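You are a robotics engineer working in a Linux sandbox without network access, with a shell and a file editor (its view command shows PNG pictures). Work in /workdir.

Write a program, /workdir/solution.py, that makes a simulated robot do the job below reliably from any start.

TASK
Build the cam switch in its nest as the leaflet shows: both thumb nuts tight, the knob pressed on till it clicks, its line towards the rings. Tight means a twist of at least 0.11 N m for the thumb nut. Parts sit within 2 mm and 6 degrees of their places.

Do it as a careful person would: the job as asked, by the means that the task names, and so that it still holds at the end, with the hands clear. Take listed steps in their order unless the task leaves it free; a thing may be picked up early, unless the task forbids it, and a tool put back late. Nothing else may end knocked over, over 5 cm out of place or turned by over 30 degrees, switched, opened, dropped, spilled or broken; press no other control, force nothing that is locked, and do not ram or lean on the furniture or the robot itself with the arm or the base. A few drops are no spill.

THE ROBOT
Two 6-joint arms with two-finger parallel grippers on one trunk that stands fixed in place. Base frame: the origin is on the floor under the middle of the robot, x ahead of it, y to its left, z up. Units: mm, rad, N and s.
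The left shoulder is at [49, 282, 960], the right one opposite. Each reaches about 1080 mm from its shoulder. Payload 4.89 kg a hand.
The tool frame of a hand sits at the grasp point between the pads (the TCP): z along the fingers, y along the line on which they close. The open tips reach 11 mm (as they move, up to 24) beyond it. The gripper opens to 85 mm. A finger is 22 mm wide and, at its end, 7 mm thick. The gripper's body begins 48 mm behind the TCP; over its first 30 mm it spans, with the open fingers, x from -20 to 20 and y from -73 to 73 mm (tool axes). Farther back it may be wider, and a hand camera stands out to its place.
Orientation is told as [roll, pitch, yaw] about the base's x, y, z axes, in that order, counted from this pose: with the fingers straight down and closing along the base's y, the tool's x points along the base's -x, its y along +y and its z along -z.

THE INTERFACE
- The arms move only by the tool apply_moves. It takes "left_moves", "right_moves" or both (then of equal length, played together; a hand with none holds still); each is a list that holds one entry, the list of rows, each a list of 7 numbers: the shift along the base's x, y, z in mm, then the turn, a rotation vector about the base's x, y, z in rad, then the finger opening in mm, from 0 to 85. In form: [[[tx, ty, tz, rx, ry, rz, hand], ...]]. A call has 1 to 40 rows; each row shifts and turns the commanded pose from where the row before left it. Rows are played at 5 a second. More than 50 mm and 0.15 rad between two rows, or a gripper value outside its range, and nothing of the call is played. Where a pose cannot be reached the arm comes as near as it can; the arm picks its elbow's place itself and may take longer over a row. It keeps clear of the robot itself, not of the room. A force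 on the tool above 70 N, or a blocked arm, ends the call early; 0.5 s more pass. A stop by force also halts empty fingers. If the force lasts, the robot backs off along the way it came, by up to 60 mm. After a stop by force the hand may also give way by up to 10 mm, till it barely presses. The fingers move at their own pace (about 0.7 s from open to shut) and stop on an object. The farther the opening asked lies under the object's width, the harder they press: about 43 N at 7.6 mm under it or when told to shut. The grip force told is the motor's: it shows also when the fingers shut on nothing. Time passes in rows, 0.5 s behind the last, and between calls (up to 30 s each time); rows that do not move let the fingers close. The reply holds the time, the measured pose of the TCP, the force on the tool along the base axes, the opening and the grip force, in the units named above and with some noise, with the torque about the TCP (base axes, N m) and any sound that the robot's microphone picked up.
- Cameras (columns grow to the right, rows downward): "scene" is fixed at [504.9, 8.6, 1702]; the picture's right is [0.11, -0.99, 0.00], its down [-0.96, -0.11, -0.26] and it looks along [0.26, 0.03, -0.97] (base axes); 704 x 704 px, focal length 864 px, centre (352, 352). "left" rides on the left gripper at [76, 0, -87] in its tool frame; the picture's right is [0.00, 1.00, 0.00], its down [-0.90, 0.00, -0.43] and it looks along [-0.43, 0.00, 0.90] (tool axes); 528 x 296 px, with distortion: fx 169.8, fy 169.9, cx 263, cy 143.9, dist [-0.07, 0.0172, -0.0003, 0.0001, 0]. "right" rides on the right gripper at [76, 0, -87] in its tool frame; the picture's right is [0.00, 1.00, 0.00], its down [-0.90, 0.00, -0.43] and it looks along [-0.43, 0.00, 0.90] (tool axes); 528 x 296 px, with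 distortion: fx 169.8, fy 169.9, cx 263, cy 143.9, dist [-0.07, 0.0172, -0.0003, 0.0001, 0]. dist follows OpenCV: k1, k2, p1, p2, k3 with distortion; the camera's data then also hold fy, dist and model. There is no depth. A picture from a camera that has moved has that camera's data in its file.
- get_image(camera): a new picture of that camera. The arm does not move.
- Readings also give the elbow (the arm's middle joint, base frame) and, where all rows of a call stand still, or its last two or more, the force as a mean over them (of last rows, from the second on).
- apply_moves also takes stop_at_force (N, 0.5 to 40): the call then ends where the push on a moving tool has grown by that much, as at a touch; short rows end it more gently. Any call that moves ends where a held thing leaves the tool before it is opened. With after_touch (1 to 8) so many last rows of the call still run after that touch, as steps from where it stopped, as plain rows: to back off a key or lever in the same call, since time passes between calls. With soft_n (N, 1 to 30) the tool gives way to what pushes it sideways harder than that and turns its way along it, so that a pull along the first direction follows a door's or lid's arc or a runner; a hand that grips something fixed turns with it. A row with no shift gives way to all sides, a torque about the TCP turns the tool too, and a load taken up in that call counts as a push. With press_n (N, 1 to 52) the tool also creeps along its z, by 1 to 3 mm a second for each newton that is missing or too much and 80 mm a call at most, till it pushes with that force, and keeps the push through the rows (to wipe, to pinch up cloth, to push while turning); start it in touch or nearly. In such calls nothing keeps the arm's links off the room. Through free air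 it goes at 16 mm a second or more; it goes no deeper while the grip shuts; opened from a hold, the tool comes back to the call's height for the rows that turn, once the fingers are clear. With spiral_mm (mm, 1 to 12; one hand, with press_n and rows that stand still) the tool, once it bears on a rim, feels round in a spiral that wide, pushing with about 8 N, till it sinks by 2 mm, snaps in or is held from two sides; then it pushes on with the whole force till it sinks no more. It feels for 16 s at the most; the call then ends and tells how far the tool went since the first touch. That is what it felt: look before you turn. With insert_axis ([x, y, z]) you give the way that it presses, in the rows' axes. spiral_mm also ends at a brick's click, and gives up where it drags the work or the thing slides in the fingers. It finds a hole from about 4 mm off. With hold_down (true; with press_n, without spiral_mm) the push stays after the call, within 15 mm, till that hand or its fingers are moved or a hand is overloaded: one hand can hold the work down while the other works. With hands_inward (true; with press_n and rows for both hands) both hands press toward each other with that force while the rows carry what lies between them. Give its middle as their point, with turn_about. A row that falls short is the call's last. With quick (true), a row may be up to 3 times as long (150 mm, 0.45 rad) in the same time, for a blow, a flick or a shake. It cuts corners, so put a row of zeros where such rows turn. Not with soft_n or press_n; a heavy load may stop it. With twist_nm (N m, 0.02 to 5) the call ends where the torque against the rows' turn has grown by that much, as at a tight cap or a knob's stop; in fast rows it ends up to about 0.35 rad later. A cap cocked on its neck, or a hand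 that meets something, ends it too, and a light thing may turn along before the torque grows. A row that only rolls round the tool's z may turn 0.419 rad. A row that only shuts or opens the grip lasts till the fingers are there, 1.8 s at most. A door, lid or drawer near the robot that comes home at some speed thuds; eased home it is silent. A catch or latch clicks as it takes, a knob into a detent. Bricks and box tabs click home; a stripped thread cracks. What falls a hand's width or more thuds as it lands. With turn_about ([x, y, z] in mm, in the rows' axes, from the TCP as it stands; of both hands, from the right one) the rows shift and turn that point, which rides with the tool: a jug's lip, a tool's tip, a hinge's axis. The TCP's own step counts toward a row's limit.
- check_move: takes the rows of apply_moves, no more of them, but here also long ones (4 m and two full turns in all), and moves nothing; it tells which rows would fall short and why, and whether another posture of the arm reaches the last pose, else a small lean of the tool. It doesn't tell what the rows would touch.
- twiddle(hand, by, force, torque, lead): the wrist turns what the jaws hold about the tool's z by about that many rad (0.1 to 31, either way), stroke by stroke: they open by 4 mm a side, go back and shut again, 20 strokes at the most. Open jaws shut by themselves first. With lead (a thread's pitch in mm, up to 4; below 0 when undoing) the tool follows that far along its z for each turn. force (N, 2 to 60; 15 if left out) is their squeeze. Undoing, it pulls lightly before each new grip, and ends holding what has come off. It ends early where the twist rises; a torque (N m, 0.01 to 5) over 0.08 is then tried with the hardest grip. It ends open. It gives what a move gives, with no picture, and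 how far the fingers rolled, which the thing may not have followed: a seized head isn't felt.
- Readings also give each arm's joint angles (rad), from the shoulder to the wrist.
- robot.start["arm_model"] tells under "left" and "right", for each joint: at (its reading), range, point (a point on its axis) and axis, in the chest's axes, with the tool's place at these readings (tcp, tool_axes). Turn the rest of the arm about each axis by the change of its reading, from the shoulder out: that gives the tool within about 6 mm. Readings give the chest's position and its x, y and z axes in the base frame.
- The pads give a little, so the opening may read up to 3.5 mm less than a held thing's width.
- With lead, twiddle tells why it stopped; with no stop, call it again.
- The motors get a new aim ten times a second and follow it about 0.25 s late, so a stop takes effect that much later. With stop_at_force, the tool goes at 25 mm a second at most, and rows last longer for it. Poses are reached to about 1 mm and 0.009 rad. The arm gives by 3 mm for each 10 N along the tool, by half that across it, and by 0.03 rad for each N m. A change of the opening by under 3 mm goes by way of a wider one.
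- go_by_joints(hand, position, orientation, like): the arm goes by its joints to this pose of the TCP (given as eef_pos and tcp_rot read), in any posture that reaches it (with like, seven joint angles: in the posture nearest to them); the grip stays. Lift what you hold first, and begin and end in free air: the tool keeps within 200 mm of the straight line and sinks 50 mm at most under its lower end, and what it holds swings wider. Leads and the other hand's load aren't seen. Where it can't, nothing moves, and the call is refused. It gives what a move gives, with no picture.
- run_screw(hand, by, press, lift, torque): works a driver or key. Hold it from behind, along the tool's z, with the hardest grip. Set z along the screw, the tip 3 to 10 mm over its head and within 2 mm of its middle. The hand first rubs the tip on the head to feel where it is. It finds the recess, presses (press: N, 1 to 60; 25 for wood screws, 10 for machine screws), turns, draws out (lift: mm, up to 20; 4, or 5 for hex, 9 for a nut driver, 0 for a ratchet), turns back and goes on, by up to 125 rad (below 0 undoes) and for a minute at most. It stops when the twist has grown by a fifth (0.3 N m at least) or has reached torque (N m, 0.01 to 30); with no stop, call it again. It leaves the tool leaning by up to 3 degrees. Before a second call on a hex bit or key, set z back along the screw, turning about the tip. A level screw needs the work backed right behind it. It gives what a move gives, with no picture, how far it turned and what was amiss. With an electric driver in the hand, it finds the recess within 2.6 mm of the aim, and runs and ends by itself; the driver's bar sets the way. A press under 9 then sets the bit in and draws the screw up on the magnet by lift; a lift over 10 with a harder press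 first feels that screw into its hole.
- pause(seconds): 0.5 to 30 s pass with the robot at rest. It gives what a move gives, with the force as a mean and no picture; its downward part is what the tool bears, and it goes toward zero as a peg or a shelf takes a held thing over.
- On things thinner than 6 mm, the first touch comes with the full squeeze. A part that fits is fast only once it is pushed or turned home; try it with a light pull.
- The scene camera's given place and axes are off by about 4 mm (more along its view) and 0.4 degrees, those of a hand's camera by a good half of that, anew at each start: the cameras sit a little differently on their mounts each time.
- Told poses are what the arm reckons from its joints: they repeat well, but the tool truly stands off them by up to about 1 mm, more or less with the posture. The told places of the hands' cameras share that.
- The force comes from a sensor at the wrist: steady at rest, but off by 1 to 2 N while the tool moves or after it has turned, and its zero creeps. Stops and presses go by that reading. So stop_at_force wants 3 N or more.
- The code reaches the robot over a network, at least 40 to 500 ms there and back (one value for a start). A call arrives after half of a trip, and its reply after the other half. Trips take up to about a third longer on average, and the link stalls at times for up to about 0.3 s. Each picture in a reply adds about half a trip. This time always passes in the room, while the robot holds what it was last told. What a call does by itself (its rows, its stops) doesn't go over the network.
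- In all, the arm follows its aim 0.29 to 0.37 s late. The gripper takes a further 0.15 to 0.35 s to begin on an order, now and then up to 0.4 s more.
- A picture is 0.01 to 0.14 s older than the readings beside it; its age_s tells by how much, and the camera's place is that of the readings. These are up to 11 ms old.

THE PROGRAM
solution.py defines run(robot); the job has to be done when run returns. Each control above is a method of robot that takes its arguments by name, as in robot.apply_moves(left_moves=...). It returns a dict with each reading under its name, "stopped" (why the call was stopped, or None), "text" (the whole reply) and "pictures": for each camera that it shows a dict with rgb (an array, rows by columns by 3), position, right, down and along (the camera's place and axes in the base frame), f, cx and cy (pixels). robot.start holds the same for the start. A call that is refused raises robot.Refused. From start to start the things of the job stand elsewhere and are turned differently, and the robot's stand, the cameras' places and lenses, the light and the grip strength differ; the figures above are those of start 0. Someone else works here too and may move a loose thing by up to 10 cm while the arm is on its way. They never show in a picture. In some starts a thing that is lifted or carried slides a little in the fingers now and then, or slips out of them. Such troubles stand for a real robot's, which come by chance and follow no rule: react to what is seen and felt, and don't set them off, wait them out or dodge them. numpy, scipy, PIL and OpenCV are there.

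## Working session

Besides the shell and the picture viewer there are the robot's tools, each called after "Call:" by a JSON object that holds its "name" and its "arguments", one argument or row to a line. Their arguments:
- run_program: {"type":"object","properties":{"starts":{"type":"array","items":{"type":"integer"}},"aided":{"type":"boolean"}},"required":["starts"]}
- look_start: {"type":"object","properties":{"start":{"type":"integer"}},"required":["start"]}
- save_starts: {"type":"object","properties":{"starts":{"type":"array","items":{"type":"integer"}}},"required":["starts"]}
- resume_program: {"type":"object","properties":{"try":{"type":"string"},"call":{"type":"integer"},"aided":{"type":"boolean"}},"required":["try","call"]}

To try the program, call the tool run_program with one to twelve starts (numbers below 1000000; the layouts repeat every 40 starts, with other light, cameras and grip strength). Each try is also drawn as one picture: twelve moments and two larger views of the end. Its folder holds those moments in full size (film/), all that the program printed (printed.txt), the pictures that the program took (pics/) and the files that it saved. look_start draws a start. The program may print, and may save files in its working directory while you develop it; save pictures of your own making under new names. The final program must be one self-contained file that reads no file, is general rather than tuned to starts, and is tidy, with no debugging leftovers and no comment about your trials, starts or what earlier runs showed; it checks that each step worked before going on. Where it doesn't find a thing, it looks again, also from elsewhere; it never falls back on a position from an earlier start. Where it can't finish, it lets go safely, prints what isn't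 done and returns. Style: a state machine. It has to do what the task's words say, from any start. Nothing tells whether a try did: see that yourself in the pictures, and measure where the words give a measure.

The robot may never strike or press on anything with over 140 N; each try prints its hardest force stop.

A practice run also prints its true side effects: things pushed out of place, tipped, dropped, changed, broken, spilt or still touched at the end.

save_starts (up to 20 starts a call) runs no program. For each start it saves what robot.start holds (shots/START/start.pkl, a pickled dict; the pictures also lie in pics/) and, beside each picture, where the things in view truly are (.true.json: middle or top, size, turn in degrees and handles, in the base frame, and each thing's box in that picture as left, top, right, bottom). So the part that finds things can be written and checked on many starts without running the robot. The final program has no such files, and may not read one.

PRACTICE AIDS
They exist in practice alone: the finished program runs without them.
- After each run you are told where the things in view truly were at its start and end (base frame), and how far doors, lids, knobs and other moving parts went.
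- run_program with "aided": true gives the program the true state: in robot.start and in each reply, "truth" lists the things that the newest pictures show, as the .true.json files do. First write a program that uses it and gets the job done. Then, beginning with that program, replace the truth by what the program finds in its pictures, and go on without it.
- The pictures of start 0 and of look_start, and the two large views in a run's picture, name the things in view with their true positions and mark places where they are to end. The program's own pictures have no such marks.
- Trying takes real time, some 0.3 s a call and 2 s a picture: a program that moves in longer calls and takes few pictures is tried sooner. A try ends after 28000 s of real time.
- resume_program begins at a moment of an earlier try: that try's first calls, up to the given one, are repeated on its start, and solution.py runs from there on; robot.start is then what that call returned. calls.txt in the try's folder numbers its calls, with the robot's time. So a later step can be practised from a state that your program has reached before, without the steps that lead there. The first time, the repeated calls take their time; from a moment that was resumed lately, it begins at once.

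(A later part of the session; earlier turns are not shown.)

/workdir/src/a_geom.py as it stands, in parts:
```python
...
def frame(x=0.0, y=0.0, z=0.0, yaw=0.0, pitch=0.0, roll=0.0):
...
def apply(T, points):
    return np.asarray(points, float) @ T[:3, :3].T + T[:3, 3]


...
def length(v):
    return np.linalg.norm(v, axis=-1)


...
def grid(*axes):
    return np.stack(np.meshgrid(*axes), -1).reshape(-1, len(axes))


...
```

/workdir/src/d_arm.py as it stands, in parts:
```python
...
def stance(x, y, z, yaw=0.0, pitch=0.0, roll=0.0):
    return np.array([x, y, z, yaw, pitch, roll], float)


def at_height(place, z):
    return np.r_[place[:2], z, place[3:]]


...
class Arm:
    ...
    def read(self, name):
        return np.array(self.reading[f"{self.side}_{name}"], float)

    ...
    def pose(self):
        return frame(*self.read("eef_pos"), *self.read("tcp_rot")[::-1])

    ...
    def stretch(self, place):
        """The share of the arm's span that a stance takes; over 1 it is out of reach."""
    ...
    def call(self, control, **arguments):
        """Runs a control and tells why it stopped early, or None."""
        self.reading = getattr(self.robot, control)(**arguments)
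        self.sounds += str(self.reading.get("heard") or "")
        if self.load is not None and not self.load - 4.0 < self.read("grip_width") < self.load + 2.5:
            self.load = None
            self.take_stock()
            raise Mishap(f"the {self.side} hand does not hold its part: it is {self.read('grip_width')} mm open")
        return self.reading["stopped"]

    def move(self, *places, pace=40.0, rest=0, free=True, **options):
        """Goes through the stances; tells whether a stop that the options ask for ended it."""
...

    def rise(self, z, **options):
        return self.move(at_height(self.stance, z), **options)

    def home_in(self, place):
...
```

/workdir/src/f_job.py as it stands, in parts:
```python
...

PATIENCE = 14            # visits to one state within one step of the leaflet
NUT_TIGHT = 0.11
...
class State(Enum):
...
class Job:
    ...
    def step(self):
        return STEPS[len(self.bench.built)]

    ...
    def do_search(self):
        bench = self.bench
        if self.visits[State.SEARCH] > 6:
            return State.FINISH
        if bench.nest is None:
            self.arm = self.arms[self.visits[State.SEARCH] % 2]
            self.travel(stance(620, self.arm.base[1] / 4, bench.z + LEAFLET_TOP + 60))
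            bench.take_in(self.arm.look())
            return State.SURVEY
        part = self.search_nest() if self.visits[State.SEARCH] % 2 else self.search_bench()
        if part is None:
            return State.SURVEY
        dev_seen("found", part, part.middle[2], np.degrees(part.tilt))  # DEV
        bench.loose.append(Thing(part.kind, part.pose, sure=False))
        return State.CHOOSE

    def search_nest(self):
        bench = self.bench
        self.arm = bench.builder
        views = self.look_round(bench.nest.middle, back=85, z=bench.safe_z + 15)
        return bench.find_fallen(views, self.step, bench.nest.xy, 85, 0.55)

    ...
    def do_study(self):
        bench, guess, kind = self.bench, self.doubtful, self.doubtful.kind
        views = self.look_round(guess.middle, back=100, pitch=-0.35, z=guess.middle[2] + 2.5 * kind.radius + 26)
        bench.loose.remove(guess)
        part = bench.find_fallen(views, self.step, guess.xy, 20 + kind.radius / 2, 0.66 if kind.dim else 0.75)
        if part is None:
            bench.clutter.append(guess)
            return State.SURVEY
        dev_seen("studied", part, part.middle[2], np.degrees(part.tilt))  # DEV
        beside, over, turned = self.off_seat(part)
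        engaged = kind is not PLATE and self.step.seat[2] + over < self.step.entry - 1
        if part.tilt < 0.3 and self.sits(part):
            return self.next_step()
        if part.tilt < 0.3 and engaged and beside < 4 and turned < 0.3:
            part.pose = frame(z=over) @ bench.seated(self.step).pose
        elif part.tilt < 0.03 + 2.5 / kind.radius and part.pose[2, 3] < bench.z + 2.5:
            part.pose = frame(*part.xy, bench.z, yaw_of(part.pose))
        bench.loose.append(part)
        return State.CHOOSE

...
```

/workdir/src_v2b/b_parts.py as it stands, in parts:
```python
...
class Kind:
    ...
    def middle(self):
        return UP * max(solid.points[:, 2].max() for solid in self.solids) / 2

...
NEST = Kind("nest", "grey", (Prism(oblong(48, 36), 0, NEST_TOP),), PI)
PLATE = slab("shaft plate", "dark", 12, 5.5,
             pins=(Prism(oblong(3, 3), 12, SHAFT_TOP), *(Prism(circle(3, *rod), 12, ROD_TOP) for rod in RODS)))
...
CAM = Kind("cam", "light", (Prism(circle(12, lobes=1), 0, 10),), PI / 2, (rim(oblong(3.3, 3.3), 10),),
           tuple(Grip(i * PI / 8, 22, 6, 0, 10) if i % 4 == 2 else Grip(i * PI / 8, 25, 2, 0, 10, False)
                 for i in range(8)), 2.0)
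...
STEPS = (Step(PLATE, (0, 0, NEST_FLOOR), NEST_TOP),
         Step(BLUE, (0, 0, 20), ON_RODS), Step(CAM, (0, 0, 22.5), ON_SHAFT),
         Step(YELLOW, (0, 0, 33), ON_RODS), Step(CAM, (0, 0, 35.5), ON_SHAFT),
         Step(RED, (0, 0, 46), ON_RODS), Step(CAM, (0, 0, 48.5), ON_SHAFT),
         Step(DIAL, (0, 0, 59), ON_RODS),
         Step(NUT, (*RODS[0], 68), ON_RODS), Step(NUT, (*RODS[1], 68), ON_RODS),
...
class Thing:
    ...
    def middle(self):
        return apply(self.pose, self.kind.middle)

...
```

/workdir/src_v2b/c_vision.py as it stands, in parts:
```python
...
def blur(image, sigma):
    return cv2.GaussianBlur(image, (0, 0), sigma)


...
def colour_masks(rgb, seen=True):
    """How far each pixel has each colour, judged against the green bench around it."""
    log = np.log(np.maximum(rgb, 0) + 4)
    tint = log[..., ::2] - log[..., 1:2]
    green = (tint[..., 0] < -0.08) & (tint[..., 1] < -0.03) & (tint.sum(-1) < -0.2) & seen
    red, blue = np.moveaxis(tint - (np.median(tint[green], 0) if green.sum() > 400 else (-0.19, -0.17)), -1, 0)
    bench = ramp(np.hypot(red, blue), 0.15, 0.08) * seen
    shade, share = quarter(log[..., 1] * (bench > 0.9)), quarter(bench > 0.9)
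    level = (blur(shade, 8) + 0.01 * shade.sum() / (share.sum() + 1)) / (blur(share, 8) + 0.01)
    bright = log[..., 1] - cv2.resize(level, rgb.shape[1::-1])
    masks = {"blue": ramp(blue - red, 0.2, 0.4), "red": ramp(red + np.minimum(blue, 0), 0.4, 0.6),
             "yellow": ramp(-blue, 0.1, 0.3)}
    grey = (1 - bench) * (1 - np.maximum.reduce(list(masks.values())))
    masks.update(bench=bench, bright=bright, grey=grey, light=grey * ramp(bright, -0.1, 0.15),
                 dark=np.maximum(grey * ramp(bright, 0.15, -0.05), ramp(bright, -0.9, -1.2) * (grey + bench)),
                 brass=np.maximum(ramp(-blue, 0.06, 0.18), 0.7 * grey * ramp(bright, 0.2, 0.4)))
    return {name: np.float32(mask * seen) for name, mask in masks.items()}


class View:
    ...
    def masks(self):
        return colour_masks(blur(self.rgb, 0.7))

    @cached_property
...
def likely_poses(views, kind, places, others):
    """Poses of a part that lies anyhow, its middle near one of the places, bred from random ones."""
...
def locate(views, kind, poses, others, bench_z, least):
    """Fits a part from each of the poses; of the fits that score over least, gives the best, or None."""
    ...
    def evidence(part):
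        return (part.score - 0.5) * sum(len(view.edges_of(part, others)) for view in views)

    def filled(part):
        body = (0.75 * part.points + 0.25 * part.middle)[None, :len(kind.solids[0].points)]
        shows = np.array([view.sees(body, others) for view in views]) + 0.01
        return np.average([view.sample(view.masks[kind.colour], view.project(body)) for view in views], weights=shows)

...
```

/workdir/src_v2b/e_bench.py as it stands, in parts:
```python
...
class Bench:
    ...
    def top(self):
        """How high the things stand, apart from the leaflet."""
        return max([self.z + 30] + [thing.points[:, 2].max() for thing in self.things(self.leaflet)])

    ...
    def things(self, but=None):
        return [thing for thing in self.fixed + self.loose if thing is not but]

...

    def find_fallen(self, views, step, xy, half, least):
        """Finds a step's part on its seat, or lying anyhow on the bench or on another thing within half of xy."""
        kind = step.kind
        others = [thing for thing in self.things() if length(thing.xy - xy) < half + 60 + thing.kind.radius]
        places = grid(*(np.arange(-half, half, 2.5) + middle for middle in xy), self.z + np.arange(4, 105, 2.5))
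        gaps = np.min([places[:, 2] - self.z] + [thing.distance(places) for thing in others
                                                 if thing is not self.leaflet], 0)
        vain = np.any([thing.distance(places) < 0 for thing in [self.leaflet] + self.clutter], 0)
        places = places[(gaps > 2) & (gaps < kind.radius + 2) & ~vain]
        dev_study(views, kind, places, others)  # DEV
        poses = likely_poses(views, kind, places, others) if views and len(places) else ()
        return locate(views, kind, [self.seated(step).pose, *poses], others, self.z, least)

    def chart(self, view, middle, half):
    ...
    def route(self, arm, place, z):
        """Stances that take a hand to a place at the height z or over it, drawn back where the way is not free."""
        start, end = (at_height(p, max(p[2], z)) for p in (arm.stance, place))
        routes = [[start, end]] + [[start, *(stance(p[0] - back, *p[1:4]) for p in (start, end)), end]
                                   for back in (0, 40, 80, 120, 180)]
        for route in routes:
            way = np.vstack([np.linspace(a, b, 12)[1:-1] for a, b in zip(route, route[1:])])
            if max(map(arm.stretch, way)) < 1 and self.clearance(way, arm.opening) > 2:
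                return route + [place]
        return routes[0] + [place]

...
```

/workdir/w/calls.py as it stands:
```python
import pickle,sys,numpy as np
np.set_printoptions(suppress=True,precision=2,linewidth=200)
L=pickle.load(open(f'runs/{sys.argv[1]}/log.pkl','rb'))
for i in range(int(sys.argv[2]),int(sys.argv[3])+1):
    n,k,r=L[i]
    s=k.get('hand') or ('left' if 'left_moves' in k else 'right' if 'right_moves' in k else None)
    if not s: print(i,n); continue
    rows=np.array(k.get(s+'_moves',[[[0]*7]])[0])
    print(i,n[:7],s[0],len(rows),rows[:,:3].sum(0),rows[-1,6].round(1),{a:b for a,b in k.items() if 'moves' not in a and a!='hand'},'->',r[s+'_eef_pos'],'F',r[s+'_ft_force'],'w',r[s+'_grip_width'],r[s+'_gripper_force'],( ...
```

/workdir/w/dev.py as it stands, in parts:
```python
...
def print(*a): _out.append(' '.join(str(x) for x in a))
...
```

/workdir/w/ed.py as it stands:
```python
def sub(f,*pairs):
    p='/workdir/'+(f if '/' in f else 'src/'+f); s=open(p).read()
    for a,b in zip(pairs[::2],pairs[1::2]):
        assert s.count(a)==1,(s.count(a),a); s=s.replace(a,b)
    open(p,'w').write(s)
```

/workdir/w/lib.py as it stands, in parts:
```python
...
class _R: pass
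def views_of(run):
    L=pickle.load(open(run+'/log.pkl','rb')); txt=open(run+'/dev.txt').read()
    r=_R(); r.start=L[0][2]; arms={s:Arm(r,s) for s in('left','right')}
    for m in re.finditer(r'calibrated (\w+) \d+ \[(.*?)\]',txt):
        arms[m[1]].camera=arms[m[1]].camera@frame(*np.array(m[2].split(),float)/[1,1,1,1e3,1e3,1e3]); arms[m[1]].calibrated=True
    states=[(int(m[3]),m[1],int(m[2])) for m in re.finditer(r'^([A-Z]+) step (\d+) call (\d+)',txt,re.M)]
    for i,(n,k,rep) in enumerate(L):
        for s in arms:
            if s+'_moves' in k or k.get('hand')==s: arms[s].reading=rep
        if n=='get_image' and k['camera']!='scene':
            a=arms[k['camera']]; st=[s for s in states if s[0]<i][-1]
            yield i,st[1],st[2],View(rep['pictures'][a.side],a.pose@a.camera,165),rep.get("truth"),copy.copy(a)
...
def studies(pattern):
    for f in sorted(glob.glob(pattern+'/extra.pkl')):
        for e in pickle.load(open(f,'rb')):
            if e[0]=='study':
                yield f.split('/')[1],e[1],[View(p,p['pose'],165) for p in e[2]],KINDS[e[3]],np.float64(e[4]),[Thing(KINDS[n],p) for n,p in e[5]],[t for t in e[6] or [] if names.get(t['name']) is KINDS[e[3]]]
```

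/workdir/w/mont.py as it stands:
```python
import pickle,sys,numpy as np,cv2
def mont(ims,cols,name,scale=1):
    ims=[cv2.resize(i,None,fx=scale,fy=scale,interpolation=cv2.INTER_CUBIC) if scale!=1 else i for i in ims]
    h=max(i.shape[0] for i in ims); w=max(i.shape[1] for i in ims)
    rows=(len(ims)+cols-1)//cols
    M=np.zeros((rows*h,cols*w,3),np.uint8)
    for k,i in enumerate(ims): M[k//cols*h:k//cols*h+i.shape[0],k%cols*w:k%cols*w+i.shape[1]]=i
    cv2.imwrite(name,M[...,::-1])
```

```bash
cd /workdir; python3 w/drops.py 'runs/015_start[45]?'; for r in 1 16 13; do grep -E "twiddled|FAULT|^[a-z]+:|seated thumb" runs/015_start$r/dev.txt | sed -E 's/ +twiddled //; s/\(\[[0-9., -]+, ([0-9.]+)\], /z\1 /' | cut -c1-64 | tr '\n' '|'; echo; done
```

```text
015_start40 
  s0: DROP@30 study@35[22/21 z14 s0.79] shift  s1: s2: ok s3: ok
  s4: shift DROP@238 search study@243 study@255[1/0 z50 s0.83] shift  s5:
  s6: shift DROP@347 study@352[91/90 z10 s0.86] shift study@377[1/180 z4 s0.89]  s7: shift
  s8: study@449[4/0 z6 s0.68] DROP@469 study@474[88/87 z7 s0.80] shift study@500[5/0 z7 s0.70] 
  s9: shift DROP@553 study@558[83/87 z7 s0.69] shift study@583[2/0 z6 s0.67] 
  s10: ok DROP@650 study@655[115/115 z10 s0.73] shift study@680[1/0 z13 s0.82] 
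  s11:
015_start43 
  s0: ok !55(inspect: does not hold its part: it is 5.9 mm op) search study@60 study@72[4/4 z16 s0.94] shift  s1:
  s2: ok !184(insert: does not hold its part: it is 0.0 mm ope) search study@194 study@206[1/0 z28 s0.95]  s3: ok
  s4: shift DROP@289 study@294 search study@308 study@320 search study@337 search study@351 study@363 search study@380 search study@394 study@406 search study@423 search
015_start45  s0: shift ok s1: shift
  s2: DROP@138 study@143 study@157 study@171 study@185 search study@199 study@211[1/0 z14 s0.92] shift 
  s3: search study@258 search study@296[0/0 z7 s0.96] DROP@316 study@321[15/16 z15 s0.92] shift 
  s4: DROP@375 search study@380 study@392[0/0 z51 s0.97] shift  s5: s6: shift ok s7:
  s8: DROP@556 search study@561 study@573[91/87 z75 s0.80] shift study@598[88/87 z8 s0.90] shift study@624[3/0 z8 s0.94]  s9: shift ok
  s10: ok DROP@745 study@750[90/90 z16 s0.88] shift study@774[92/90 z16 s0.85] shift study@798[1/0 z14 s0.86] 
  s11:
015_start46 
  s0: shift DROP@53 study@58[14/12 z13 s0.93] shift  s1: s2: ok s3: shift ok s4: shift ok s5: s6: shift ok
  s7: study@396[0/0 z5 s0.98] 
  s8: DROP@442 study@447[90/87 z8 s0.90] shift study@471[3/0 z8 s0.89]  s9: ok
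  s10: ok DROP@580 study@585[75/76 z16 s0.89] shift study@610[0/0 z14 s0.87] 
  s11:
015_start49 
  s0: DROP@30 search study@35 study@47[9/6 z17 s0.78 E3] shift 
  s1: shift !122(grasp: blue deck is no longer where it was measu) study@129[0/0 z6 s0.95]  s2: ok
  s3: study@211[0/0 z6 s0.90] ok shift !271(inspect: does not hold its part: it is 0.0 mm op) study@276[1/0 z6 s0.90]  s4: ok s5:
  s6: DROP@395 study@400[2/180 z5 s0.91] shift  s7:
  s8: DROP@481 study@486[88/90 z7 s0.76] shift !505(shift: does not hold its part: it is 0.0 mm open) study@510[90/90 z7 s0.79] shift study@534[3/0 z7 s0.80] 
  s9: DROP@572 study@577 search study@591 study@603 search study@620 search study@634 study@646[86/87 z7 s0.74] shift !666(shift: does not hold its part: it is 0.0 mm open) study@671[179/180 z8 s0.70] shift study@695[88/87 z7 s0.74] shift study@719[5/0 z7 s0.80] shift
015_start54 
  s0: DROP@30 study@35[13/12 z13 s0.95] shift  s1:
  s2: DROP@116 search study@121 study@133[0/0 z39 s0.98] shift  s3: ok s4: ok s5: s6: shift ok
  s7: !361(grasp: dial plate is no longer where it was meas) study@368[0/0 z5 s0.98] 
  s8: DROP@411 study@416[87/90 z8 s0.83] shift study@440[2/0 z8 s0.88] shift 
  s9: DROP@494 study@499[88/87 z8 s0.90] shift study@524[3/0 z8 s0.85]  s10: ok ok
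  s11:
015_start57 
  s0: DROP@30 search study@35 study@47[1/0 z17 s0.84] shift 
  s1: !96(grasp: blue deck is no longer where it was measu) study@103[0/0 z6 s0.94]  s2: ok s3: ok
  s4: DROP@243 study@248 search study@262 study@274 search study@291 search study@305 study@317 search study@334 search study@348 study@360 search study@377 search
015_start59  s0: ok s1: s2: shift ok s3: shift ok
  s4: shift DROP@270 !275(study: row 1 steps farther than a row can; nothi) study@279[1/0 z5 s0.98] study@291[0/0 z5 s0.94]  s5: shift
  s6: shift DROP@382 study@387[1/180 z6 s0.96] shift 
  s7: study@438[0/0 z5 s0.98] 
  s8: study@474[3/0 z8 s0.86] DROP@494 !499(study: row 1 steps farther than a row can; nothi) study@503[84/87 z8 s0.83] shift study@527[5/0 z8 s0.88]  s9: ok
  s10: study@601[0/0 z14 s0.95] DROP@621 study@626[115/115 z11 s0.90] shift study@650[0/0 z14 s0.95] DROP@670 study@675[89/90 z16 s0.92] !687(grasp: fingers met something over knob) study@696[90/90 z16 s0.92] shift study@721[0/0 z14 s0.96] 
  s11:
17.104 0.0 [ 0.46  0.22 32.3 ] 23.3 z808.0 15.0)|15.708 0.0 [ 0.06  0.12 30.7 ] 24.1 z806.0 -161.0)|9.896 0.17 [-0.44 -0.08 30.7 ] 23.3 z806.0 -103.0)|2.583 0.18 [ 0.16  0.02 31.2 ] 23.7 z806.0 -104.0)|3.526 0.17 [ 0.66 -0.48 31.2 ] 23.3 z806.0 -106.0)|16.93 0.0 [ 0.36  0.52 30.7 ] 22.9 z806.0 -112.0)|3.787 0.16 [-0.34  0.02 31.  ] 22.9 z806.0 -111.0)|2.758 0.16 [ 0.16  0.02 31.1 ] 22.9 z806.0 -112.0)|2.932 0.16 [-0.34 -0.38 30.9 ] 23.3 z806.0 -113.0)|   seated thumb nut [749.07   9.51] 0.91 [ 0.57 -1.42  0.  ] | t|17.279 0.0 [-0.18 -0.83 32.4 ] 22.9 z808.0 17.0)|15.708 0.0 [ 0.32 -0.63 31.3 ] 22.9 z806.0 -161.0)|5.585 0.16 [-0.78 -0.63 30.6 ] 23.3 z806.0 -95.0)|15.708 0.0 [-0.08 -0.23 30.9 ] 22.9 z806.0 -101.0)|4.974 0.16 [-0.48 -0.73 30.8 ] 23.3 z806.0 -101.0)|16.406 0.0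 [-0.58 -0.03 30.2 ] 24.1 z806.0 -106.0)|3.386 0.15 [-0.28 -0.33 30.4 ] 23.3 z806.0 -106.0)|4.538 0.18 [-0.48 -0.13 30.2 ] 23.3 z806.0 -107.0)|7.103 0.17 [ 0.32 -0.33 30.4 ] 23.3 z806.0 -109.0)|   seated thumb nut [780.63 -30.32] 0.72 [ 0.56 -1.57  0.  ] | t|
grasp: the red deck is no longer where it was measured|17.104 0.0 [ 0.44  0.07 33.2 ] 22.9 z808.0 173.0)|15.708 0.0 [ 0.54  0.47 31.2 ] 22.9 z806.0 -7.0)|4.974 0.14 [-0.66  0.27 30.4 ] 23.2 z806.0 62.0)|16.755 0.0 [ 0.54  0.77 30.6 ] 23.2 z806.0 50.0)|15.708 0.0 [ 0.34  0.17 30.4 ] 23.2 z806.0 45.0)|15.708 0.0 [ 0.74  0.57 30.5 ] 22.9 z806.0 41.0)|3.299 0.17 [ 0.34  0.17 30.5 ] 22.9 z806.0 41.0)|2.531 0.15 [ 0.64  0.27 30.1 ] 23.2 z806.0 41.0)|17.977 0.0 [-0.46  0.47 30.1 ] 23.6 z806.0 37.0)|   seated thumb nut [749.27   9.77] 0.91 [ 0.26 -1.34  0.  ] | t|17.279 0.0 [-0.22  0.3  30.4 ] 23.2 z808.0 84.0)|   FAULT bind|21.118 0.0 [-0.62  0.1  31.5 ] 23.2 z808.0 -103.0)|15.708 0.0 [-0.22 -0.4  29.6 ] 22.9 z806.0 78.0)|3.787 0.18 [-0.22 -0.1  30.7 ] 23.2 z806.0 5.0)|3.299 0.17 [-0.42  0.4  30.3 ] 23.2 z806.0 2.0)|16.581 0.0 [-0.52 -0.7  29.8 ] 22.9 z806.0 -3.0)|15.708 0.0 [-0.12 -0.1  30.1 ] 22.9 z806.0 -8.0)|4.974 0.17 [-0.12 -0.4  29.9 ] 23.2 z806.0 -8.0)|16.406 0.0 [-0.52  0.2  30.1 ] 22.9 z806.0 -12.0)|   seated thumb nut [780.81 -30.21] 0.78 [ 0.24 -1.24  0.  ] | t|
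17.802 0.0 [-0.88  0.21 33.4 ] 22.5 z808.0 117.0)|   FAULT bind|20.944 0.0 [ 0.32  0.31 34.5 ] 22.5 z808.0 -60.0)|15.708 0.0 [ 0.22  0.11 32.2 ] 22.5 z806.0 121.0)|1.955 0.22 [-0.48  0.41 31.8 ] 22.5 z806.0 2.0)|   seated thumb nut [848.92 109.76] 0.93 [ 0.18 -0.78  0.  ] | t|17.802 0.0 [ 0.12  0.11 33.  ] 22.9 z808.0 -28.0)|15.708 0.0 [ 0.22  0.61 31.7 ] 22.9 z806.0 155.0)|4.765 0.22 [ 0.12  0.11 31.3 ] 23.5 z806.0 -123.0)|   seated thumb nut [881.41  69.56] 0.84 [ 0.36 -0.53  0.  ] | t|
```

```bash
cd /workdir && grep -A26 "call 289 " runs/015_start43/dev.txt | grep -vE "^(CHOOSE|SURVEY|RECOVER)" | cut -c1-200 | tail -22; echo; grep -A24 "call 243 " runs/015_start57/dev.txt | grep -vE "^(CHOOSE|SURVEY|RECOVER)"| cut -c1-200 | tail -20; python3 w/calls.py 015_start59 272 278; python3 w/show.py 015_start43:332 015_start57:286 2>&1 | tail -3; cat w/show.py
```

```text
INSPECT step 4 call 289 t=599.7
   FAULT (4, 'carry') 0.92
inspect: dropped on purpose
   loose odd [('red deck', [642.0, 175.0], 0.82, True, [639.0, 180.0, 736.0]), ('cam', [779.0, 10.0], 0.56, False, [778.0, 11.0, 741.0])] missing {}
STUDY step 4 call 294 t=611.5
   study cam 6 views, truth [([816.0, 62.0, 735.0], 115.0, 0), ([765.0, 89.0, 757.0], 0.0, 0), ([778.0, 11.0, 741.0], 171.0, 90)]
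     cand [764.31  89.3  770.41] tilt 7 score 0.50 ev 1 fill 0.01
     cand [806.32 -18.41 740.57] tilt 103 score 0.41 ev -19 fill 0.99
     cand [805.99 -21.62 739.9 ] tilt 154 score 0.42 ev -22 fill 0.99
   loose odd [('red deck', [642.0, 175.0], 0.82, True, [639.0, 180.0, 736.0])] missing {'cam': 1}
SEARCH step 4 call 308 t=649.2
   study cam 6 views, truth [([816.0, 62.0, 735.0], 115.0, 0), ([765.0, 89.0, 757.0], 0.0, 0), ([778.0, 11.0, 741.0], 171.0, 90)]
     cand [777.07   9.88 741.53] tilt 90 score 0.97 ev 112 fill 0.79
     cand [777.07   9.88 741.53] tilt 90 score 0.97 ev 112 fill 0.79
     cand [777.08   9.88 741.54] tilt 90 score 0.97 ev 111 fill 0.79
   found cam [777.07   9.88] 0.97 741.53 90.33 | true-est ([0.9, 1.1, -0.5], -0.8, 90)
STUDY step 4 call 320 t=672.9
   study cam 6 views, truth [([816.0, 62.0, 735.0], 115.0, 0), ([765.0, 89.0, 757.0], 0.0, 0), ([778.0, 11.0, 741.0], 171.0, 90)]
     cand [764.02  89.5  770.22] tilt 9 score 0.57 ev 8 fill 0.00
     cand [806.34 -21.58 740.53] tilt 152 score 0.44 ev -15 fill 0.99
     cand [806.56 -18.72 740.53] tilt 101 score 0.43 ev -17 fill 0.99

INSPECT step 4 call 243 t=473.0
   FAULT (4, 'carry') 0.6
inspect: dropped on purpose
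   loose odd [('cam', [758.0, 29.0], 0.55, False, [755.0, 28.0, 741.0])] missing {}
STUDY step 4 call 248 t=483.8
   study cam 6 views, truth [([755.0, 28.0, 741.0], 159.0, 90), ([766.0, 89.0, 757.0], 90.0, 0), ([861.0, -128.0, 735.0], 65.0, 0)]
     cand [764.93  89.03 770.57] tilt 5 score 0.47 ev -5 fill 0.00
     cand [755.56  30.92 741.3 ] tilt 71 score 0.47 ev -8 fill 0.64
     cand [755.8   30.85 741.19] tilt 109 score 0.46 ev -11 fill 0.63
   loose odd [] missing {'cam': 1}
SEARCH step 4 call 262 t=519.9
   study cam 6 views, truth [([755.0, 28.0, 741.0], 159.0, 90), ([766.0, 89.0, 757.0], 90.0, 0), ([861.0, -128.0, 735.0], 65.0, 0)]
     cand [754.6   26.15 741.63] tilt 100 score 0.73 ev 65 fill 0.79
     cand [754.6   26.15 741.63] tilt 100 score 0.73 ev 65 fill 0.79
     cand [755.68  27.92 742.02] tilt 89 score 0.76 ev 60 fill 0.75
   found cam [754.6   26.15] 0.73 741.63 99.54 | true-est ([0.4, 1.9, -0.6], 21.0, 90)
STUDY step 4 call 274 t=541.9
   study cam 6 views, truth [([755.0, 28.0, 741.0], 159.0, 90), ([766.0, 89.0, 757.0], 90.0, 0), ([861.0, -128.0, 735.0], 65.0, 0)]
     cand [755.91  29.87 742.29] tilt 156 score 0.66 ev 48 fill 0.60
272 apply_m r 1 [0. 0. 0.] 38.0 {} -> [813.9, 46.3, 821.1] F [0.7, -0.1, -0.8] w 38.5 0.1 
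273 apply_m r 2 [ 0.   0.  41.7] 38.0 {} -> [812.5, 45.5, 841.9] F [1.1, 0.0, -0.5] w 38.5 0.1 
274 apply_m r 20 [-382.5 -515.9  138.1] 38.0 {} -> [811.6, 44.8, 851.6] F [0.7, -0.2, -0.6] w 38.5 0.1 
275 get_image
276 apply_m r 1 [0. 0. 0.] 85.0 {} -> [811.6, 44.8, 851.6] F [0.8, -0.2, 0.0] w 85.1 0.1 
277 apply_m r 1 [ 0.   0.  11.2] 85.0 {} -> [810.2, 44.2, 863.0] F [0.4, 0.0, -0.9] w 85.1 0.0 
278 apply_m r 20 [-380.2 -514.6  117. ] 85.0 {} -> [431.6, -469.3, 979.9] F [0.6, 0.3, -0.2] w 85.1 0.0 
015_start43:332 [778.0, 11.0, 741.0] 90 [806.54 -18.59 740.92] ['102/0.42/-20/0.99', '102/0.42/-20/0.99', '153/0.41/-22/0.99', '78/0.39/-28/0.99'] search middle [777.58  12.43]
015_start57:286 [755.0, 28.0, 741.0] 90 [756.02  29.86 742.27] ['156/0.66/49/0.59', '24/0.58/29/0.60', '24/0.58/29/0.60', '79/0.54/13/0.65'] search middle [754.42  32.56]
exec(open('w/lib.py').read())
def dev_found(found,evidence,filled):
    global C,B; F=sorted(found,key=evidence)[::-1]; B=F[0]; C=[f'{np.degrees(p.tilt):.0f}/{p.score:.2f}/{evidence(p):.0f}/{filled(p):.2f}' for p in F[:4]]
ims=[]
for a in sys.argv[1:]:
    r,c=a.split(':')[:2]; plain=a.endswith(':p')
    for run,call,V,kind,places,others,T in studies('runs/'+r):
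        if not int(c)<call<=int(c)+13: continue
        t=min(T,key=lambda t:length(np.array(t['centre'][:2])-places[:,:2].mean(0)))
        p=locate(V,kind,list(likely_poses(V,kind,places,others)),others,730,.6)
        print(a,t['centre'],t['tilt'],B.middle,C,'search middle',places[:,:2].mean(0))
        for v in V:
            uv=v.project(np.array(t['centre'])); h=170*kind.radius*(1.4 if plain else 2.4)/length(v.eye-t['centre'])
            ims.append(overlay(v,[] if plain else [apply(B.pose,v.edges_of(B,others)[:,0])],240/(2*h),(uv[0]-h,uv[1]-h,2*h)))
        ims+=[np.zeros((9,9,3),np.uint8)]*(4-len(V))
mont(ims,4,'pics/a.png')
```

```bash
cd /workdir && python3 - <<'E'
import pickle
L=pickle.load(open('runs/015_start59/log.pkl','rb'))
for i in (273,274,277): print(i,[l for l in L[i][2]['text'].split('\n') if not l.startswith(('left','chest','truth'))][:12],'\n')
E
sed -i 's/(4-len(V))/(6-len(V))/; s/mont(ims,4/mont(ims,6/; s/240\/(2\*h)/200\/(2*h)/' w/show.py; python3 w/show.py 015_start43:320 015_start57:274 | cut -c1-50
```

```text
273 ['time: 526.2', 'right_eef_pos: [812.5, 45.5, 841.9]', 'right_tcp_rot: [-0.082, 0.099, -0.41]', 'right_ft_force: [1.1, 0.0, -0.5]', 'right_torque: [0.01, 0.21, 0.02]', 'right_grip_width: 38.5', 'right_gripper_force: 0.1', 'right_joint angles: [0.398, 1.391, 0.0, 0.03, 1.293, 1.557, 0.805]', 'right_elbow: [442.9, -252.0, 1035.9]', 'right hand out of reach, approached as far as the arm can: row 2 (row 2: joint 3 at its end (1 is at the shoulder); short by 21.0 mm and 0.0 rad)', "right joints allow a turn about the tool's z of: [2.094, -3.84]"] 

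274 ['time: 527.2', 'right_eef_pos: [811.6, 44.8, 851.6]', 'right_tcp_rot: [-0.08, 0.098, -0.41]', 'right_ft_force: [0.7, -0.2, -0.6]', 'right_torque: [0.01, 0.17, 0.01]', 'right_grip_width: 38.5', 'right_gripper_force: 0.1', 'right_joint angles: [0.398, 1.384, 0.0, 0.021, 1.278, 1.557, 0.803]', 'right_elbow: [442.0, -252.0, 1039.1]', 'right hand out of reach, approached as far as the arm can: row 1 (row 1: joint 3 at its end (1 is at the shoulder); short by 11.0 mm and 0.017 rad)', "right joints allow a turn about the tool's z of: [2.094, -3.84]"] 

277 ['time: 531.3', 'right_eef_pos: [810.2, 44.2, 863.0]', 'right_tcp_rot: [-0.078, 0.096, -0.41]', 'right_ft_force: [0.4, 0.0, -0.9]', 'right_torque: [-0.02, 0.13, 0.01]', 'right_grip_width: 85.1', 'right_gripper_force: 0.0', 'right_joint angles: [0.398, 1.37, 0.0, 0.019, 1.265, 1.555, 0.803]', 'right_elbow: [441.0, -252.0, 1044.9]', "right joints allow a turn about the tool's z of: [2.094, -3.84]"] 

015_start43:320 [778.0, 11.0, 741.0] 90 [806.54 -1
015_start57:274 [755.0, 28.0, 741.0] 90 [756.02  2
```

View /workdir/pics/a.png

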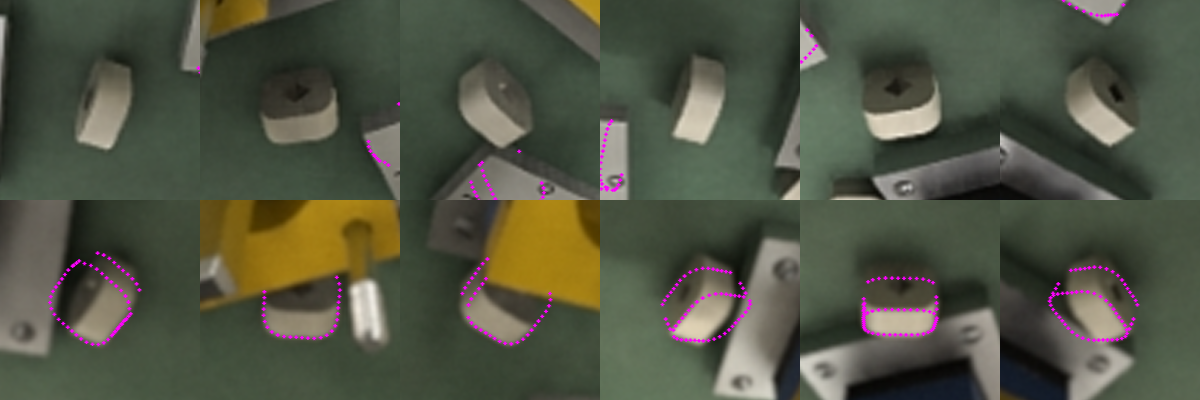

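```bash
cd /workdir && grep -c "out of reach" runs/01[2345]*/dev.txt | grep -v ":0"; grep -h -B3 "out of reach" runs/01[345]*/dev.txt | grep -E "^[A-Z]|reach" | cut -c1-220 | head -20; cat runs/01[2345]*/dev.txt | grep -E "^  \[" | sed -E "s/^  \[[0-9]+ //; s/t=[0-9.]+\]//; s/-?[0-9.]+/N/g" | cut -c1-170 | sort | uniq -c | sort -rn | head -24; python3 - <<'E'
import json
print(sorted({tuple(round(x) for x in t['centre'][:2]) for i in range(20) for t in json.load(open(f'/workdir/shots/{i}/pics/000_scene.true.json'))['things'] if 'nest' in t['name']}))
E
grep -h calibrated runs/01[0-5]*/dev.txt | grep " 8 \[" | sed -E 's/.*\] [0-9.]+ \[ *([0-9]+)\.[0-9]* +(-?[0-9]+).*/\1 \2/' | awk '{printf "%d,%d\n", int(($1+12.5)/25)*25-10, int(($2+1012.5+10)/25)*25-1010}' | sort -u | tr '\n' ' '
```

```text
    105 apply_moves  {'stops so far': 'N, the hardest at N N'}
     94 twiddle  {'fingers rolled': N, 'strokes': N}
     60 apply_moves  {'heard': 'thud'}
     47 twiddle  {'fingers rolled': N, 'strokes': N, 'stopped': 'the twist at the wrist rose to the torque asked for'}
     36 twiddle  {'fingers rolled': N, 'strokes': N, 'stopped': 'it turns too hard, or the strokes slip, at about N N m'}
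     25 apply_moves  {'heard': 'snap'}
     15 apply_moves  {'stopped': 'stopped in row N (left hand): the torque grew by the amount asked; the commanded pose is now the measured one'}
      9 apply_moves  {'stopped': 'stopped in row N (right hand): the torque grew by the amount asked; the commanded pose is now the measured one'}
      7 apply_moves  {'stopped': 'stopped in row N (right hand): the held thing left the tool; the commanded pose is now the measured one'}
      7 apply_moves  {'stopped': 'stopped in row N (left hand): the held thing left the tool; the commanded pose is now the measured one'}
      4 apply_moves  {'stops so far': 'N, the hardest at N N', 'stopped': 'stopped in row N (left hand): the force on the tool passed its limit at N N (the readings are from afte
      2 twiddle  {'fingers rolled': N, 'strokes': N, 'stopped': 'it has come off its thread and is still held'}
      2 apply_moves  {'heard': 'thud, thud'}
      1 twiddle  {'fingers rolled': N, 'strokes': N, 'stopped': 'the grip shut on nothing'}
      1 apply_moves  {'stops so far': 'N, the hardest at N N', 'stopped': 'stopped in row N (right hand): the force on the tool passed its limit at N N (the readings are from aft
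      1 apply_moves  {'stops so far': 'N, the hardest at N N', 'stopped': 'stopped in row N (left hand): the held thing left the tool; the commanded pose is now the measured one'
      1 apply_moves  {'heard': 'thud', 'stopped': 'stopped in row N (left hand): the held thing left the tool; the commanded pose is now the measured one'}
[]
715,90 765,-10 765,-60 765,40 765,90 815,-10 815,-60 815,140 815,40 865,-10 865,40 865,90 
```

```bash
cd /workdir && cat > w/t_reach.py <<'E'
exec(open('w/lib.py').read())
K=Counter()
for run in sorted(glob.glob(sys.argv[1])):
    L=pickle.load(open(run+'/log.pkl','rb')); txt=open(run+'/dev.txt').read()
    r=_R(); r.start=L[0][2]; arms={s:Arm(r,s) for s in('left','right')}
    states=[(int(m[3]),m[1],int(m[2])) for m in re.finditer(r'^([A-Z]+) step (\d+) call (\d+)',txt,re.M)]
    out=[]; top=(0,)
    for i,(n,k,rep) in enumerate(L):
        for key in rep:
            if ' ' in key and key.startswith(('left ','right ')): K[key]+=1
        for s,a in arms.items():
            if s+'_moves' in k:
                a.reading=rep; st=a.stretch(a.measured); w=[x for x in states if x[0]<i][-1]
                if np.isfinite(st): top=max(top,(round(float(st),4),rep[s+'_joint angles'][3],w[1]))
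                for key in rep:
                    if key.startswith(s+' hand'): out.append(f"{i}{w[1][:4]}{w[2]} st{st:.3f} z{a.pose[2,3]:.0f} "+re.sub(r'.*\(row \d+: |\(1 is at the shoulder\)|and .*','',rep[key]))
    if out or top[0]>0.995: print(run[5:],top,len(out),out[:5])
print(K)
E
python3 w/t_reach.py 'runs/01[345]*'; du -sh runs; df -h /workdir | tail -1
```

```text
013_start10 (0.9976, 0.14, 'MEASURE') 0 []
013_start13 (0.9955, 0.192, 'MEASURE') 0 []
013_start7 (0.9957, 0.187, 'MEASURE') 0 []
013_start8 (0.9997, 0.038, 'TIGHTEN') 0 []
014_start13 (0.9956, 0.19, 'MEASURE') 0 []
014_start8 (0.9997, 0.042, 'INSERT') 0 []
015_start13 (0.9951, 0.199, 'CALIBRATE') 0 []
015_start40 (0.9957, 0.185, 'MEASURE') 0 []
015_start45 (0.996, 0.188, 'SEARCH') 0 []
015_start59 (1.0001, 0.024, 'RECOVER') 4 ['271INSP4 st1.000 z821 joint 3 at its end ; short by 10.0 mm ', '273RECO4 st1.000 z842 joint 3 at its end ; short by 21.0 mm ', '274SURV4 st1.000 z852 joint 3 at its end ; short by 11.0 mm ', '498SURV8 st1.000 z862 joint 3 at its end ; short by 3.0 mm ']
Counter({"left joints allow a turn about the tool's z of": 5829, "right joints allow a turn about the tool's z of": 4300, 'right hand out of reach, approached as far as the arm can': 4})
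8.4G	runs
/dev/vda        252G  9.9G   72G  13% /
```

```bash
cd /workdir && python3 - <<'E'
exec(open('w/ed.py').read())
sub('d_arm.py','''        return self.reading["stopped"]
''','''        short = [name for name in self.reading if name.startswith(f"{self.side} hand out of reach")]
        return self.reading["stopped"] or next(iter(short), None)
''','''    def rise(self, z, **options):
        return self.move(at_height(self.stance, z), **options)
''','''    def raised(self, z):
        """Its stance at the height z, or as high as it reaches there."""
        while z > self.stance[2] and 1.001 < self.stretch(at_height(self.stance, z)) < np.inf:
            z -= 1
        return at_height(self.stance, z)

    def rise(self, z, **options):
        return self.move(self.raised(z), **options)
''')
sub('e_bench.py','''        start, end = (at_height(p, max(p[2], z)) for p in (arm.stance, place))
''','''        start, end = arm.raised(max(arm.stance[2], z)), at_height(place, max(place[2], z))
''','''    def find_fallen(self, views, step, xy, half, least):
        """Finds a step's part on its seat, or lying anyhow on the bench or on another thing within half of xy."""
        kind = step.kind
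        others = [thing for thing in self.things() if length(thing.xy - xy) < half + 60 + thing.kind.radius]
        places = grid(*(np.arange(-half, half, 2.5) + middle for middle in xy), self.z + np.arange(4, 105, 2.5))
''','''    def find_fallen(self, views, step, guess=None):
        """Finds a step's part on its seat or lying anyhow: near a guess, or else, less surely, around the nest."""
        kind, seated = step.kind, self.seated(step)
        xy, half = (guess.xy, 16 + kind.radius / 2) if guess else (self.nest.xy, 85)
        least = 0.55 if guess is None else 0.64 if kind.dim else 0.72
        others = [thing for thing in self.things() if length(thing.xy - xy) < half + 60 + thing.kind.radius]
        places = grid(*(np.arange(-half, half, 2.5) + middle for middle in xy), self.z + np.arange(4, 105, 2.5))
''','''[self.leaflet] + self.clutter], 0)''','''[self.leaflet] + self.clutter * (not guess)], 0)''',
'''        return locate(views, kind, [self.seated(step).pose, *poses], others, self.z, least)
''','''        return locate(views, kind, [seated.pose, (guess or seated).pose, *poses], others, self.z, least)
''')
sub('f_job.py','bench.find_fallen(views, self.step, bench.nest.xy, 85, 0.55)','bench.find_fallen(views, self.step)',
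'bench.find_fallen(views, self.step, guess.xy, 20 + kind.radius / 2, 0.66 if kind.dim else 0.75)','bench.find_fallen(views, self.step, guess)',
'PATIENCE = 14 ','PATIENCE = 24 ','''if self.visits[State.SEARCH] > 6:''','''if self.visits[State.SEARCH] > 6 + self.visits[State.GRASP]:''')
sub('c_vision.py','''    return {name: np.float32(mask * seen) for name, mask in masks.items()}
''','''    return {name: np.float32(mask * seen) for name, mask in masks.items()}
''','''        return colour_masks(blur(self.rgb, 0.7))
''','''        masks = colour_masks(blur(self.rgb, 0.7))
        return {**masks, "light": np.maximum(masks["light"], 0.85 * masks["grey"])}      # its sides lie in shade
''')
E
cat > w/t4.py <<'E'
import os; os.environ['OMP_NUM_THREADS']=os.environ['OPENBLAS_NUM_THREADS']='1'
exec(open('w/lib.py').read()); cv2.setNumThreads(1)
def dev_found(found,evidence,filled):
    global C; C=[f'{np.degrees(p.tilt):.0f}/{p.score:.2f}/{evidence(p):.0f}/{filled(p):.2f}' for p in sorted(found,key=evidence)[::-1][:2]]
for pat in sys.argv[1].split(','):
  for run,call,V,kind,places,others,T in studies(f'runs/{pat}*'):
    if len(sys.argv)>2 and sys.argv[2] not in kind.name: continue
    wide=np.ptp(places[:,0])>150; mid=(places.max(0)+places.min(0))[:2]/2; half=np.ptp(places[:,0])/2
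    nest=[o for o in others if o.kind is NEST]; seeds=[]; n=0
    if nest:
        n=sum(length(o.xy-nest[0].xy)<26 for o in others)-1; seeds=[nest[0].pose@frame(*STEPS[n].seat)]
    T=[t for t in T if np.abs(t['centre'][:2]-mid).max()<half+5 and not any(o.kind is kind and length(o.middle-t['centre'])<7 for o in others)]
    p=locate(V,kind,seeds+list(likely_poses(V,kind,places,others)),others,730,0.55 if wide else 0.64 if kind.dim else 0.72)
    t=min(T,key=lambda t:length(np.array(t['centre'][:2])-(p.xy if p else mid))) if T else None
    c=None if p is None else apply(p.pose,[0,0,36 if kind is PLATE else kind.middle[2]])
    bad=(p is None)!=(t is None) or p is not None and (length(c-t['centre'])>(6 if wide else 2.8) or not wide and (abs(np.degrees(p.tilt)-t['tilt'])>10 and not(kind is CAM and abs(180-np.degrees(p.tilt)-t['tilt'])<10)))
    print('BAD' if bad else 'ok',run,'W' if wide else '',call,kind.name,'true',t and (t['centre'],t['tilt']),'->',p and (t and np.round(c-t['centre'],1).tolist(),round(np.degrees(p.tilt)),round(float(p.score),2)),C,flush=True)
E
(python3 w/t4.py 015,013,014 cam > w/o1 2>&1 &  python3 w/t4.py 012 cam > w/o2 2>&1; wait); cat w/o1 w/o2 | grep -c ^ok; cat w/o1 w/o2 | grep -E "^BAD|, (8|9)[0-9]\) ->|Error" | cut -c1-190
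```

```text
109
ok 015_start40  364 cam true ([763.0, -106.0, 741.0], 90) -> ([0.3, 0.2, -0.6], 91, 0.84) ['91/0.84/126/0.93', '91/0.84/126/0.93']
ok 015_start43  306 cam true ([778.0, 11.0, 741.0], 90) -> ([-0.8, -1.1, 0.8], 90, 0.95) ['90/0.95/169/0.92', '90/0.95/167/0.92']
ok 015_start43 W 320 cam true ([778.0, 11.0, 741.0], 90) -> ([-0.7, -1.2, 0.4], 90, 0.97) ['90/0.97/113/0.96', '90/0.97/112/0.96']
ok 015_start43  333 cam true ([778.0, 11.0, 741.0], 90) -> ([-0.7, -1.1, 0.8], 90, 0.95) ['90/0.95/167/0.93', '90/0.95/167/0.93']
ok 015_start43  349 cam true ([778.0, 11.0, 741.0], 90) -> ([-0.8, -1.0, 0.8], 90, 0.94) ['90/0.94/171/0.92', '90/0.94/171/0.92']
ok 015_start43 W 363 cam true ([778.0, 11.0, 741.0], 90) -> ([-0.8, -1.4, 0.4], 89, 0.95) ['89/0.95/112/0.96', '89/0.95/112/0.96']
ok 015_start43  376 cam true ([778.0, 11.0, 741.0], 90) -> ([-0.8, -0.9, 0.7], 90, 0.92) ['90/0.92/160/0.93', '90/0.93/160/0.93']
ok 015_start43  392 cam true ([778.0, 11.0, 741.0], 90) -> ([-0.9, -0.9, 0.9], 90, 0.93) ['90/0.93/168/0.92', '90/0.93/166/0.92']
ok 015_start43 W 406 cam true ([778.0, 11.0, 741.0], 90) -> ([-0.9, -1.4, 0.3], 91, 0.95) ['91/0.95/101/0.96', '91/0.95/101/0.96']
ok 015_start43  419 cam true ([778.0, 11.0, 741.0], 90) -> ([-0.8, -0.9, 0.5], 90, 0.94) ['90/0.94/163/0.93', '90/0.94/162/0.93']
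ok 015_start43  435 cam true ([778.0, 11.0, 741.0], 90) -> ([-0.8, -1.0, 0.9], 90, 0.93) ['90/0.93/166/0.92', '90/0.92/165/0.92']
ok 015_start57  260 cam true ([755.0, 28.0, 741.0], 90) -> ([0.1, -0.5, -0.7], 90, 0.93) ['90/0.93/150/0.87', '90/0.91/138/0.87']
ok 015_start57 W 274 cam true ([755.0, 28.0, 741.0], 90) -> ([0.2, 0.0, 0.7], 89, 0.8) ['89/0.80/70/0.93', '91/0.78/65/0.93']
ok 015_start57  287 cam true ([755.0, 28.0, 741.0], 90) -> ([0.1, -0.5, -0.6], 90, 0.9) ['90/0.90/142/0.89', '90/0.91/142/0.88']
ok 015_start57  303 cam true ([755.0, 28.0, 741.0], 90) -> ([0.0, -0.5, -0.7], 90, 0.92) ['90/0.92/148/0.86', '90/0.92/148/0.86']
ok 015_start57 W 317 cam true ([755.0, 28.0, 741.0], 90) -> ([0.4, -0.9, 0.1], 88, 0.78) ['88/0.78/73/0.94', '92/0.76/67/0.94']
ok 015_start57  330 cam true ([755.0, 28.0, 741.0], 90) -> ([-0.0, -0.5, -0.5], 90, 0.91) ['90/0.91/141/0.88', '90/0.91/141/0.88']
BAD 015_start57  346 cam true ([755.0, 28.0, 741.0], 90) -> None ['130/0.50/1/0.82', '130/0.50/1/0.82']
ok 015_start57 W 360 cam true ([755.0, 28.0, 741.0], 90) -> ([0.4, -0.3, 0.3], 91, 0.76) ['91/0.76/64/0.94', '89/0.75/61/0.94']
ok 015_start57  373 cam true ([755.0, 28.0, 741.0], 90) -> ([-0.0, -0.5, -0.6], 90, 0.92) ['90/0.92/145/0.89', '90/0.92/145/0.89']
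BAD 015_start57  389 cam true ([755.0, 28.0, 741.0], 90) -> None ['86/0.66/55/0.87', '86/0.66/55/0.87']
ok 012_start13  294 cam true ([993.0, 360.0, 741.0], 90) -> ([0.6, 0.3, 1.3], 90, 0.95) ['90/0.95/108/0.90', '90/0.95/108/0.90']
BAD 012_start16 W 347 cam true None -> (None, 146, 0.68) ['35/0.70/28/0.97', '35/0.70/28/0.97']
BAD 012_start16 W 414 cam true None -> (None, 76, 0.6) ['36/0.64/19/0.97', '76/0.60/14/0.89']
BAD 012_start3 W 374 cam true None -> (None, 141, 0.64) ['40/0.63/21/0.92', '40/0.63/21/0.92']
ok 012_start4  367 cam true ([730.0, 0.0, 741.0], 90) -> ([-0.3, -0.1, 0.2], 90, 0.95) ['90/0.95/99/0.94', '90/0.95/99/0.94']
ok 012_start4  382 cam true ([730.0, 0.0, 741.0], 90) -> ([-0.3, -0.1, 0.1], 90, 0.94) ['90/0.94/90/0.94', '90/0.94/90/0.94']
BAD 012_start5 W 172 cam true None -> (None, 2, 0.97) ['2/0.97/95/1.00', '2/0.98/95/1.00']
ok 012_start5  361 cam true ([858.0, -13.0, 741.0], 90) -> ([0.4, 0.1, 0.4], 90, 0.97) ['90/0.97/127/0.92', '90/0.97/126/0.92']
ok 012_start8  296 cam true ([795.0, 83.0, 741.0], 90) -> ([-0.0, -0.5, 1.3], 90, 0.85) ['90/0.85/84/0.89', '90/0.85/84/0.89']
BAD 012_start8 W 419 cam true None -> (None, 40, 0.57) ['40/0.57/12/0.93', '40/0.57/12/0.93']
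BAD 012_start8 W 493 cam true None -> (None, 144, 0.62) ['36/0.60/15/0.96', '144/0.62/14/0.96']
BAD 012_start8 W 565 cam true None -> (None, 145, 0.6) ['145/0.60/12/0.96', '145/0.60/12/0.96']
ok 012_start9  210 cam true ([700.0, -177.0, 741.0], 90) -> ([-0.2, -0.2, 0.3], 90, 0.98) ['90/0.98/119/0.92', '90/0.98/118/0.92']
```

```bash
cd /workdir && awk '/call 572 /,/call 650 /' runs/015_start49/dev.txt | grep -vE "^(CHOOSE|SURVEY|RECOVER|STUDY)" | awk '/cand/{if(c++>=1)next} !/cand/{c=0} 1' | cut -c1-170 | head -20; echo; awk '/call 138 /,/call 300 /' runs/015_start45/dev.txt | grep -E "loose odd|study |found|studied" | cut -c1-330 | head -20
```

```text
INSPECT step 9 call 572 t=1179.9
   FAULT (9, 'carry') 0.34
inspect: dropped on purpose
   loose odd [('thumb nut', [779.0, -139.0], 0.75, False, [777.0, -140.0, 737.0])] missing {}
   study thumb nut 6 views, truth [([749.0, -40.0, 811.0], 150.0, 0), ([777.0, -140.0, 737.0], -96.0, 87)]
     cand [ 777.43 -139.76  736.55] tilt 94 score 0.59 ev 17 fill 1.00
   loose odd [] missing {'thumb nut': 1}
SEARCH step 9 call 591 t=1226.6
   study thumb nut 6 views, truth [([749.0, -40.0, 811.0], 150.0, 0), ([777.0, -140.0, 737.0], -96.0, 87)]
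     cand [ 776.45 -139.17  738.04] tilt 106 score 0.63 ev 24 fill 1.00
   found thumb nut [ 776.45 -139.17] 0.63 738.04 106.36 | true-est ([0.3, -0.8, -1.0], -4.4, 87)
   study thumb nut 6 views, truth [([749.0, -40.0, 811.0], 150.0, 0), ([777.0, -140.0, 737.0], -96.0, 87)]
     cand [ 777.37 -139.56  736.79] tilt 85 score 0.64 ev 25 fill 1.00
   loose odd [] missing {'thumb nut': 1}
SEARCH step 9 call 618 t=1296.5
   found thumb nut [ 779. -138.] 0.79 737.15 0.0 | true-est ([-2.0, -2.0, -0.4], -6.0, 87)
   study thumb nut 6 views, truth [([749.0, -40.0, 811.0], 150.0, 0), ([777.0, -140.0, 737.0], -96.0, 87)]
     cand [ 777.31 -139.42  736.42] tilt 85 score 0.64 ev 28 fill 1.00
   loose odd [] missing {'thumb nut': 1}
SEARCH step 9 call 634 t=1338.3

   loose odd [('cam', [786.0, 360.0], 0.55, False, [795.0, 91.0, 744.0])] missing {'yellow deck': 1}
   study cam 6 views, truth [([749.0, -155.0, 735.0], -126.0, 0), ([795.0, 91.0, 744.0], 129.0, 0), ([941.0, -135.0, 735.0], -82.0, 0)]
   loose odd [('cam', [763.0, 375.0], 0.58, False, [795.0, 91.0, 744.0])] missing {'yellow deck': 1}
   study cam 6 views, truth [([749.0, -155.0, 735.0], -126.0, 0), ([795.0, 91.0, 744.0], 129.0, 0), ([941.0, -135.0, 735.0], -82.0, 0)]
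   loose odd [('cam', [745.0, 347.0], 0.56, False, [795.0, 91.0, 744.0])] missing {'yellow deck': 1}
   study cam 6 views, truth [([749.0, -155.0, 735.0], -126.0, 0), ([795.0, 91.0, 744.0], 129.0, 0), ([941.0, -135.0, 735.0], -82.0, 0)]
   loose odd [('cam', [768.0, 333.0], 0.57, False, [795.0, 91.0, 744.0])] missing {'yellow deck': 1}
   study cam 6 views, truth [([749.0, -155.0, 735.0], -126.0, 0), ([795.0, 91.0, 744.0], 129.0, 0), ([941.0, -135.0, 735.0], -82.0, 0)]
   loose odd [] missing {'cam': 1, 'yellow deck': 1}
   study cam 6 views, truth [([749.0, -155.0, 735.0], -126.0, 0), ([795.0, 91.0, 744.0], 129.0, 0), ([941.0, -135.0, 735.0], -82.0, 0)]
   found cam [795.51  91.4 ] 0.95 744.35 1.93 | true-est ([-0.5, -0.4, -0.3], 0.5, 0)
   study cam 6 views, truth [([749.0, -155.0, 735.0], -126.0, 0), ([795.0, 91.0, 744.0], 129.0, 0), ([941.0, -135.0, 735.0], -82.0, 0)]
   studied cam [795.47  91.28] 0.92 744.28 1.12 | true-est ([-0.5, -0.3, -0.3], 1.3, 0)
   loose odd [] missing {'yellow deck': 1}
   study yellow deck 6 views, truth [([762.0, 350.0, 736.0], 59.0, 0)]
   loose odd [] missing {'yellow deck': 1}
   found yellow deck [762. 349.] 0.73 736.5 0.0 | true-est ([0.0, 1.0, -0.5], -1.0, 0)
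   study yellow deck 6 views, truth [([762.0, 350.0, 736.0], 59.0, 0)]
   studied yellow deck [762.69 349.92] 0.96 736.53 0.35 | true-est ([-0.7, 0.1, -0.5], 0.0, 0)
   loose odd [('yellow deck', [868.0, 161.0], 0.77, False, [866.0, 152.0, 745.0])] missing {}
```

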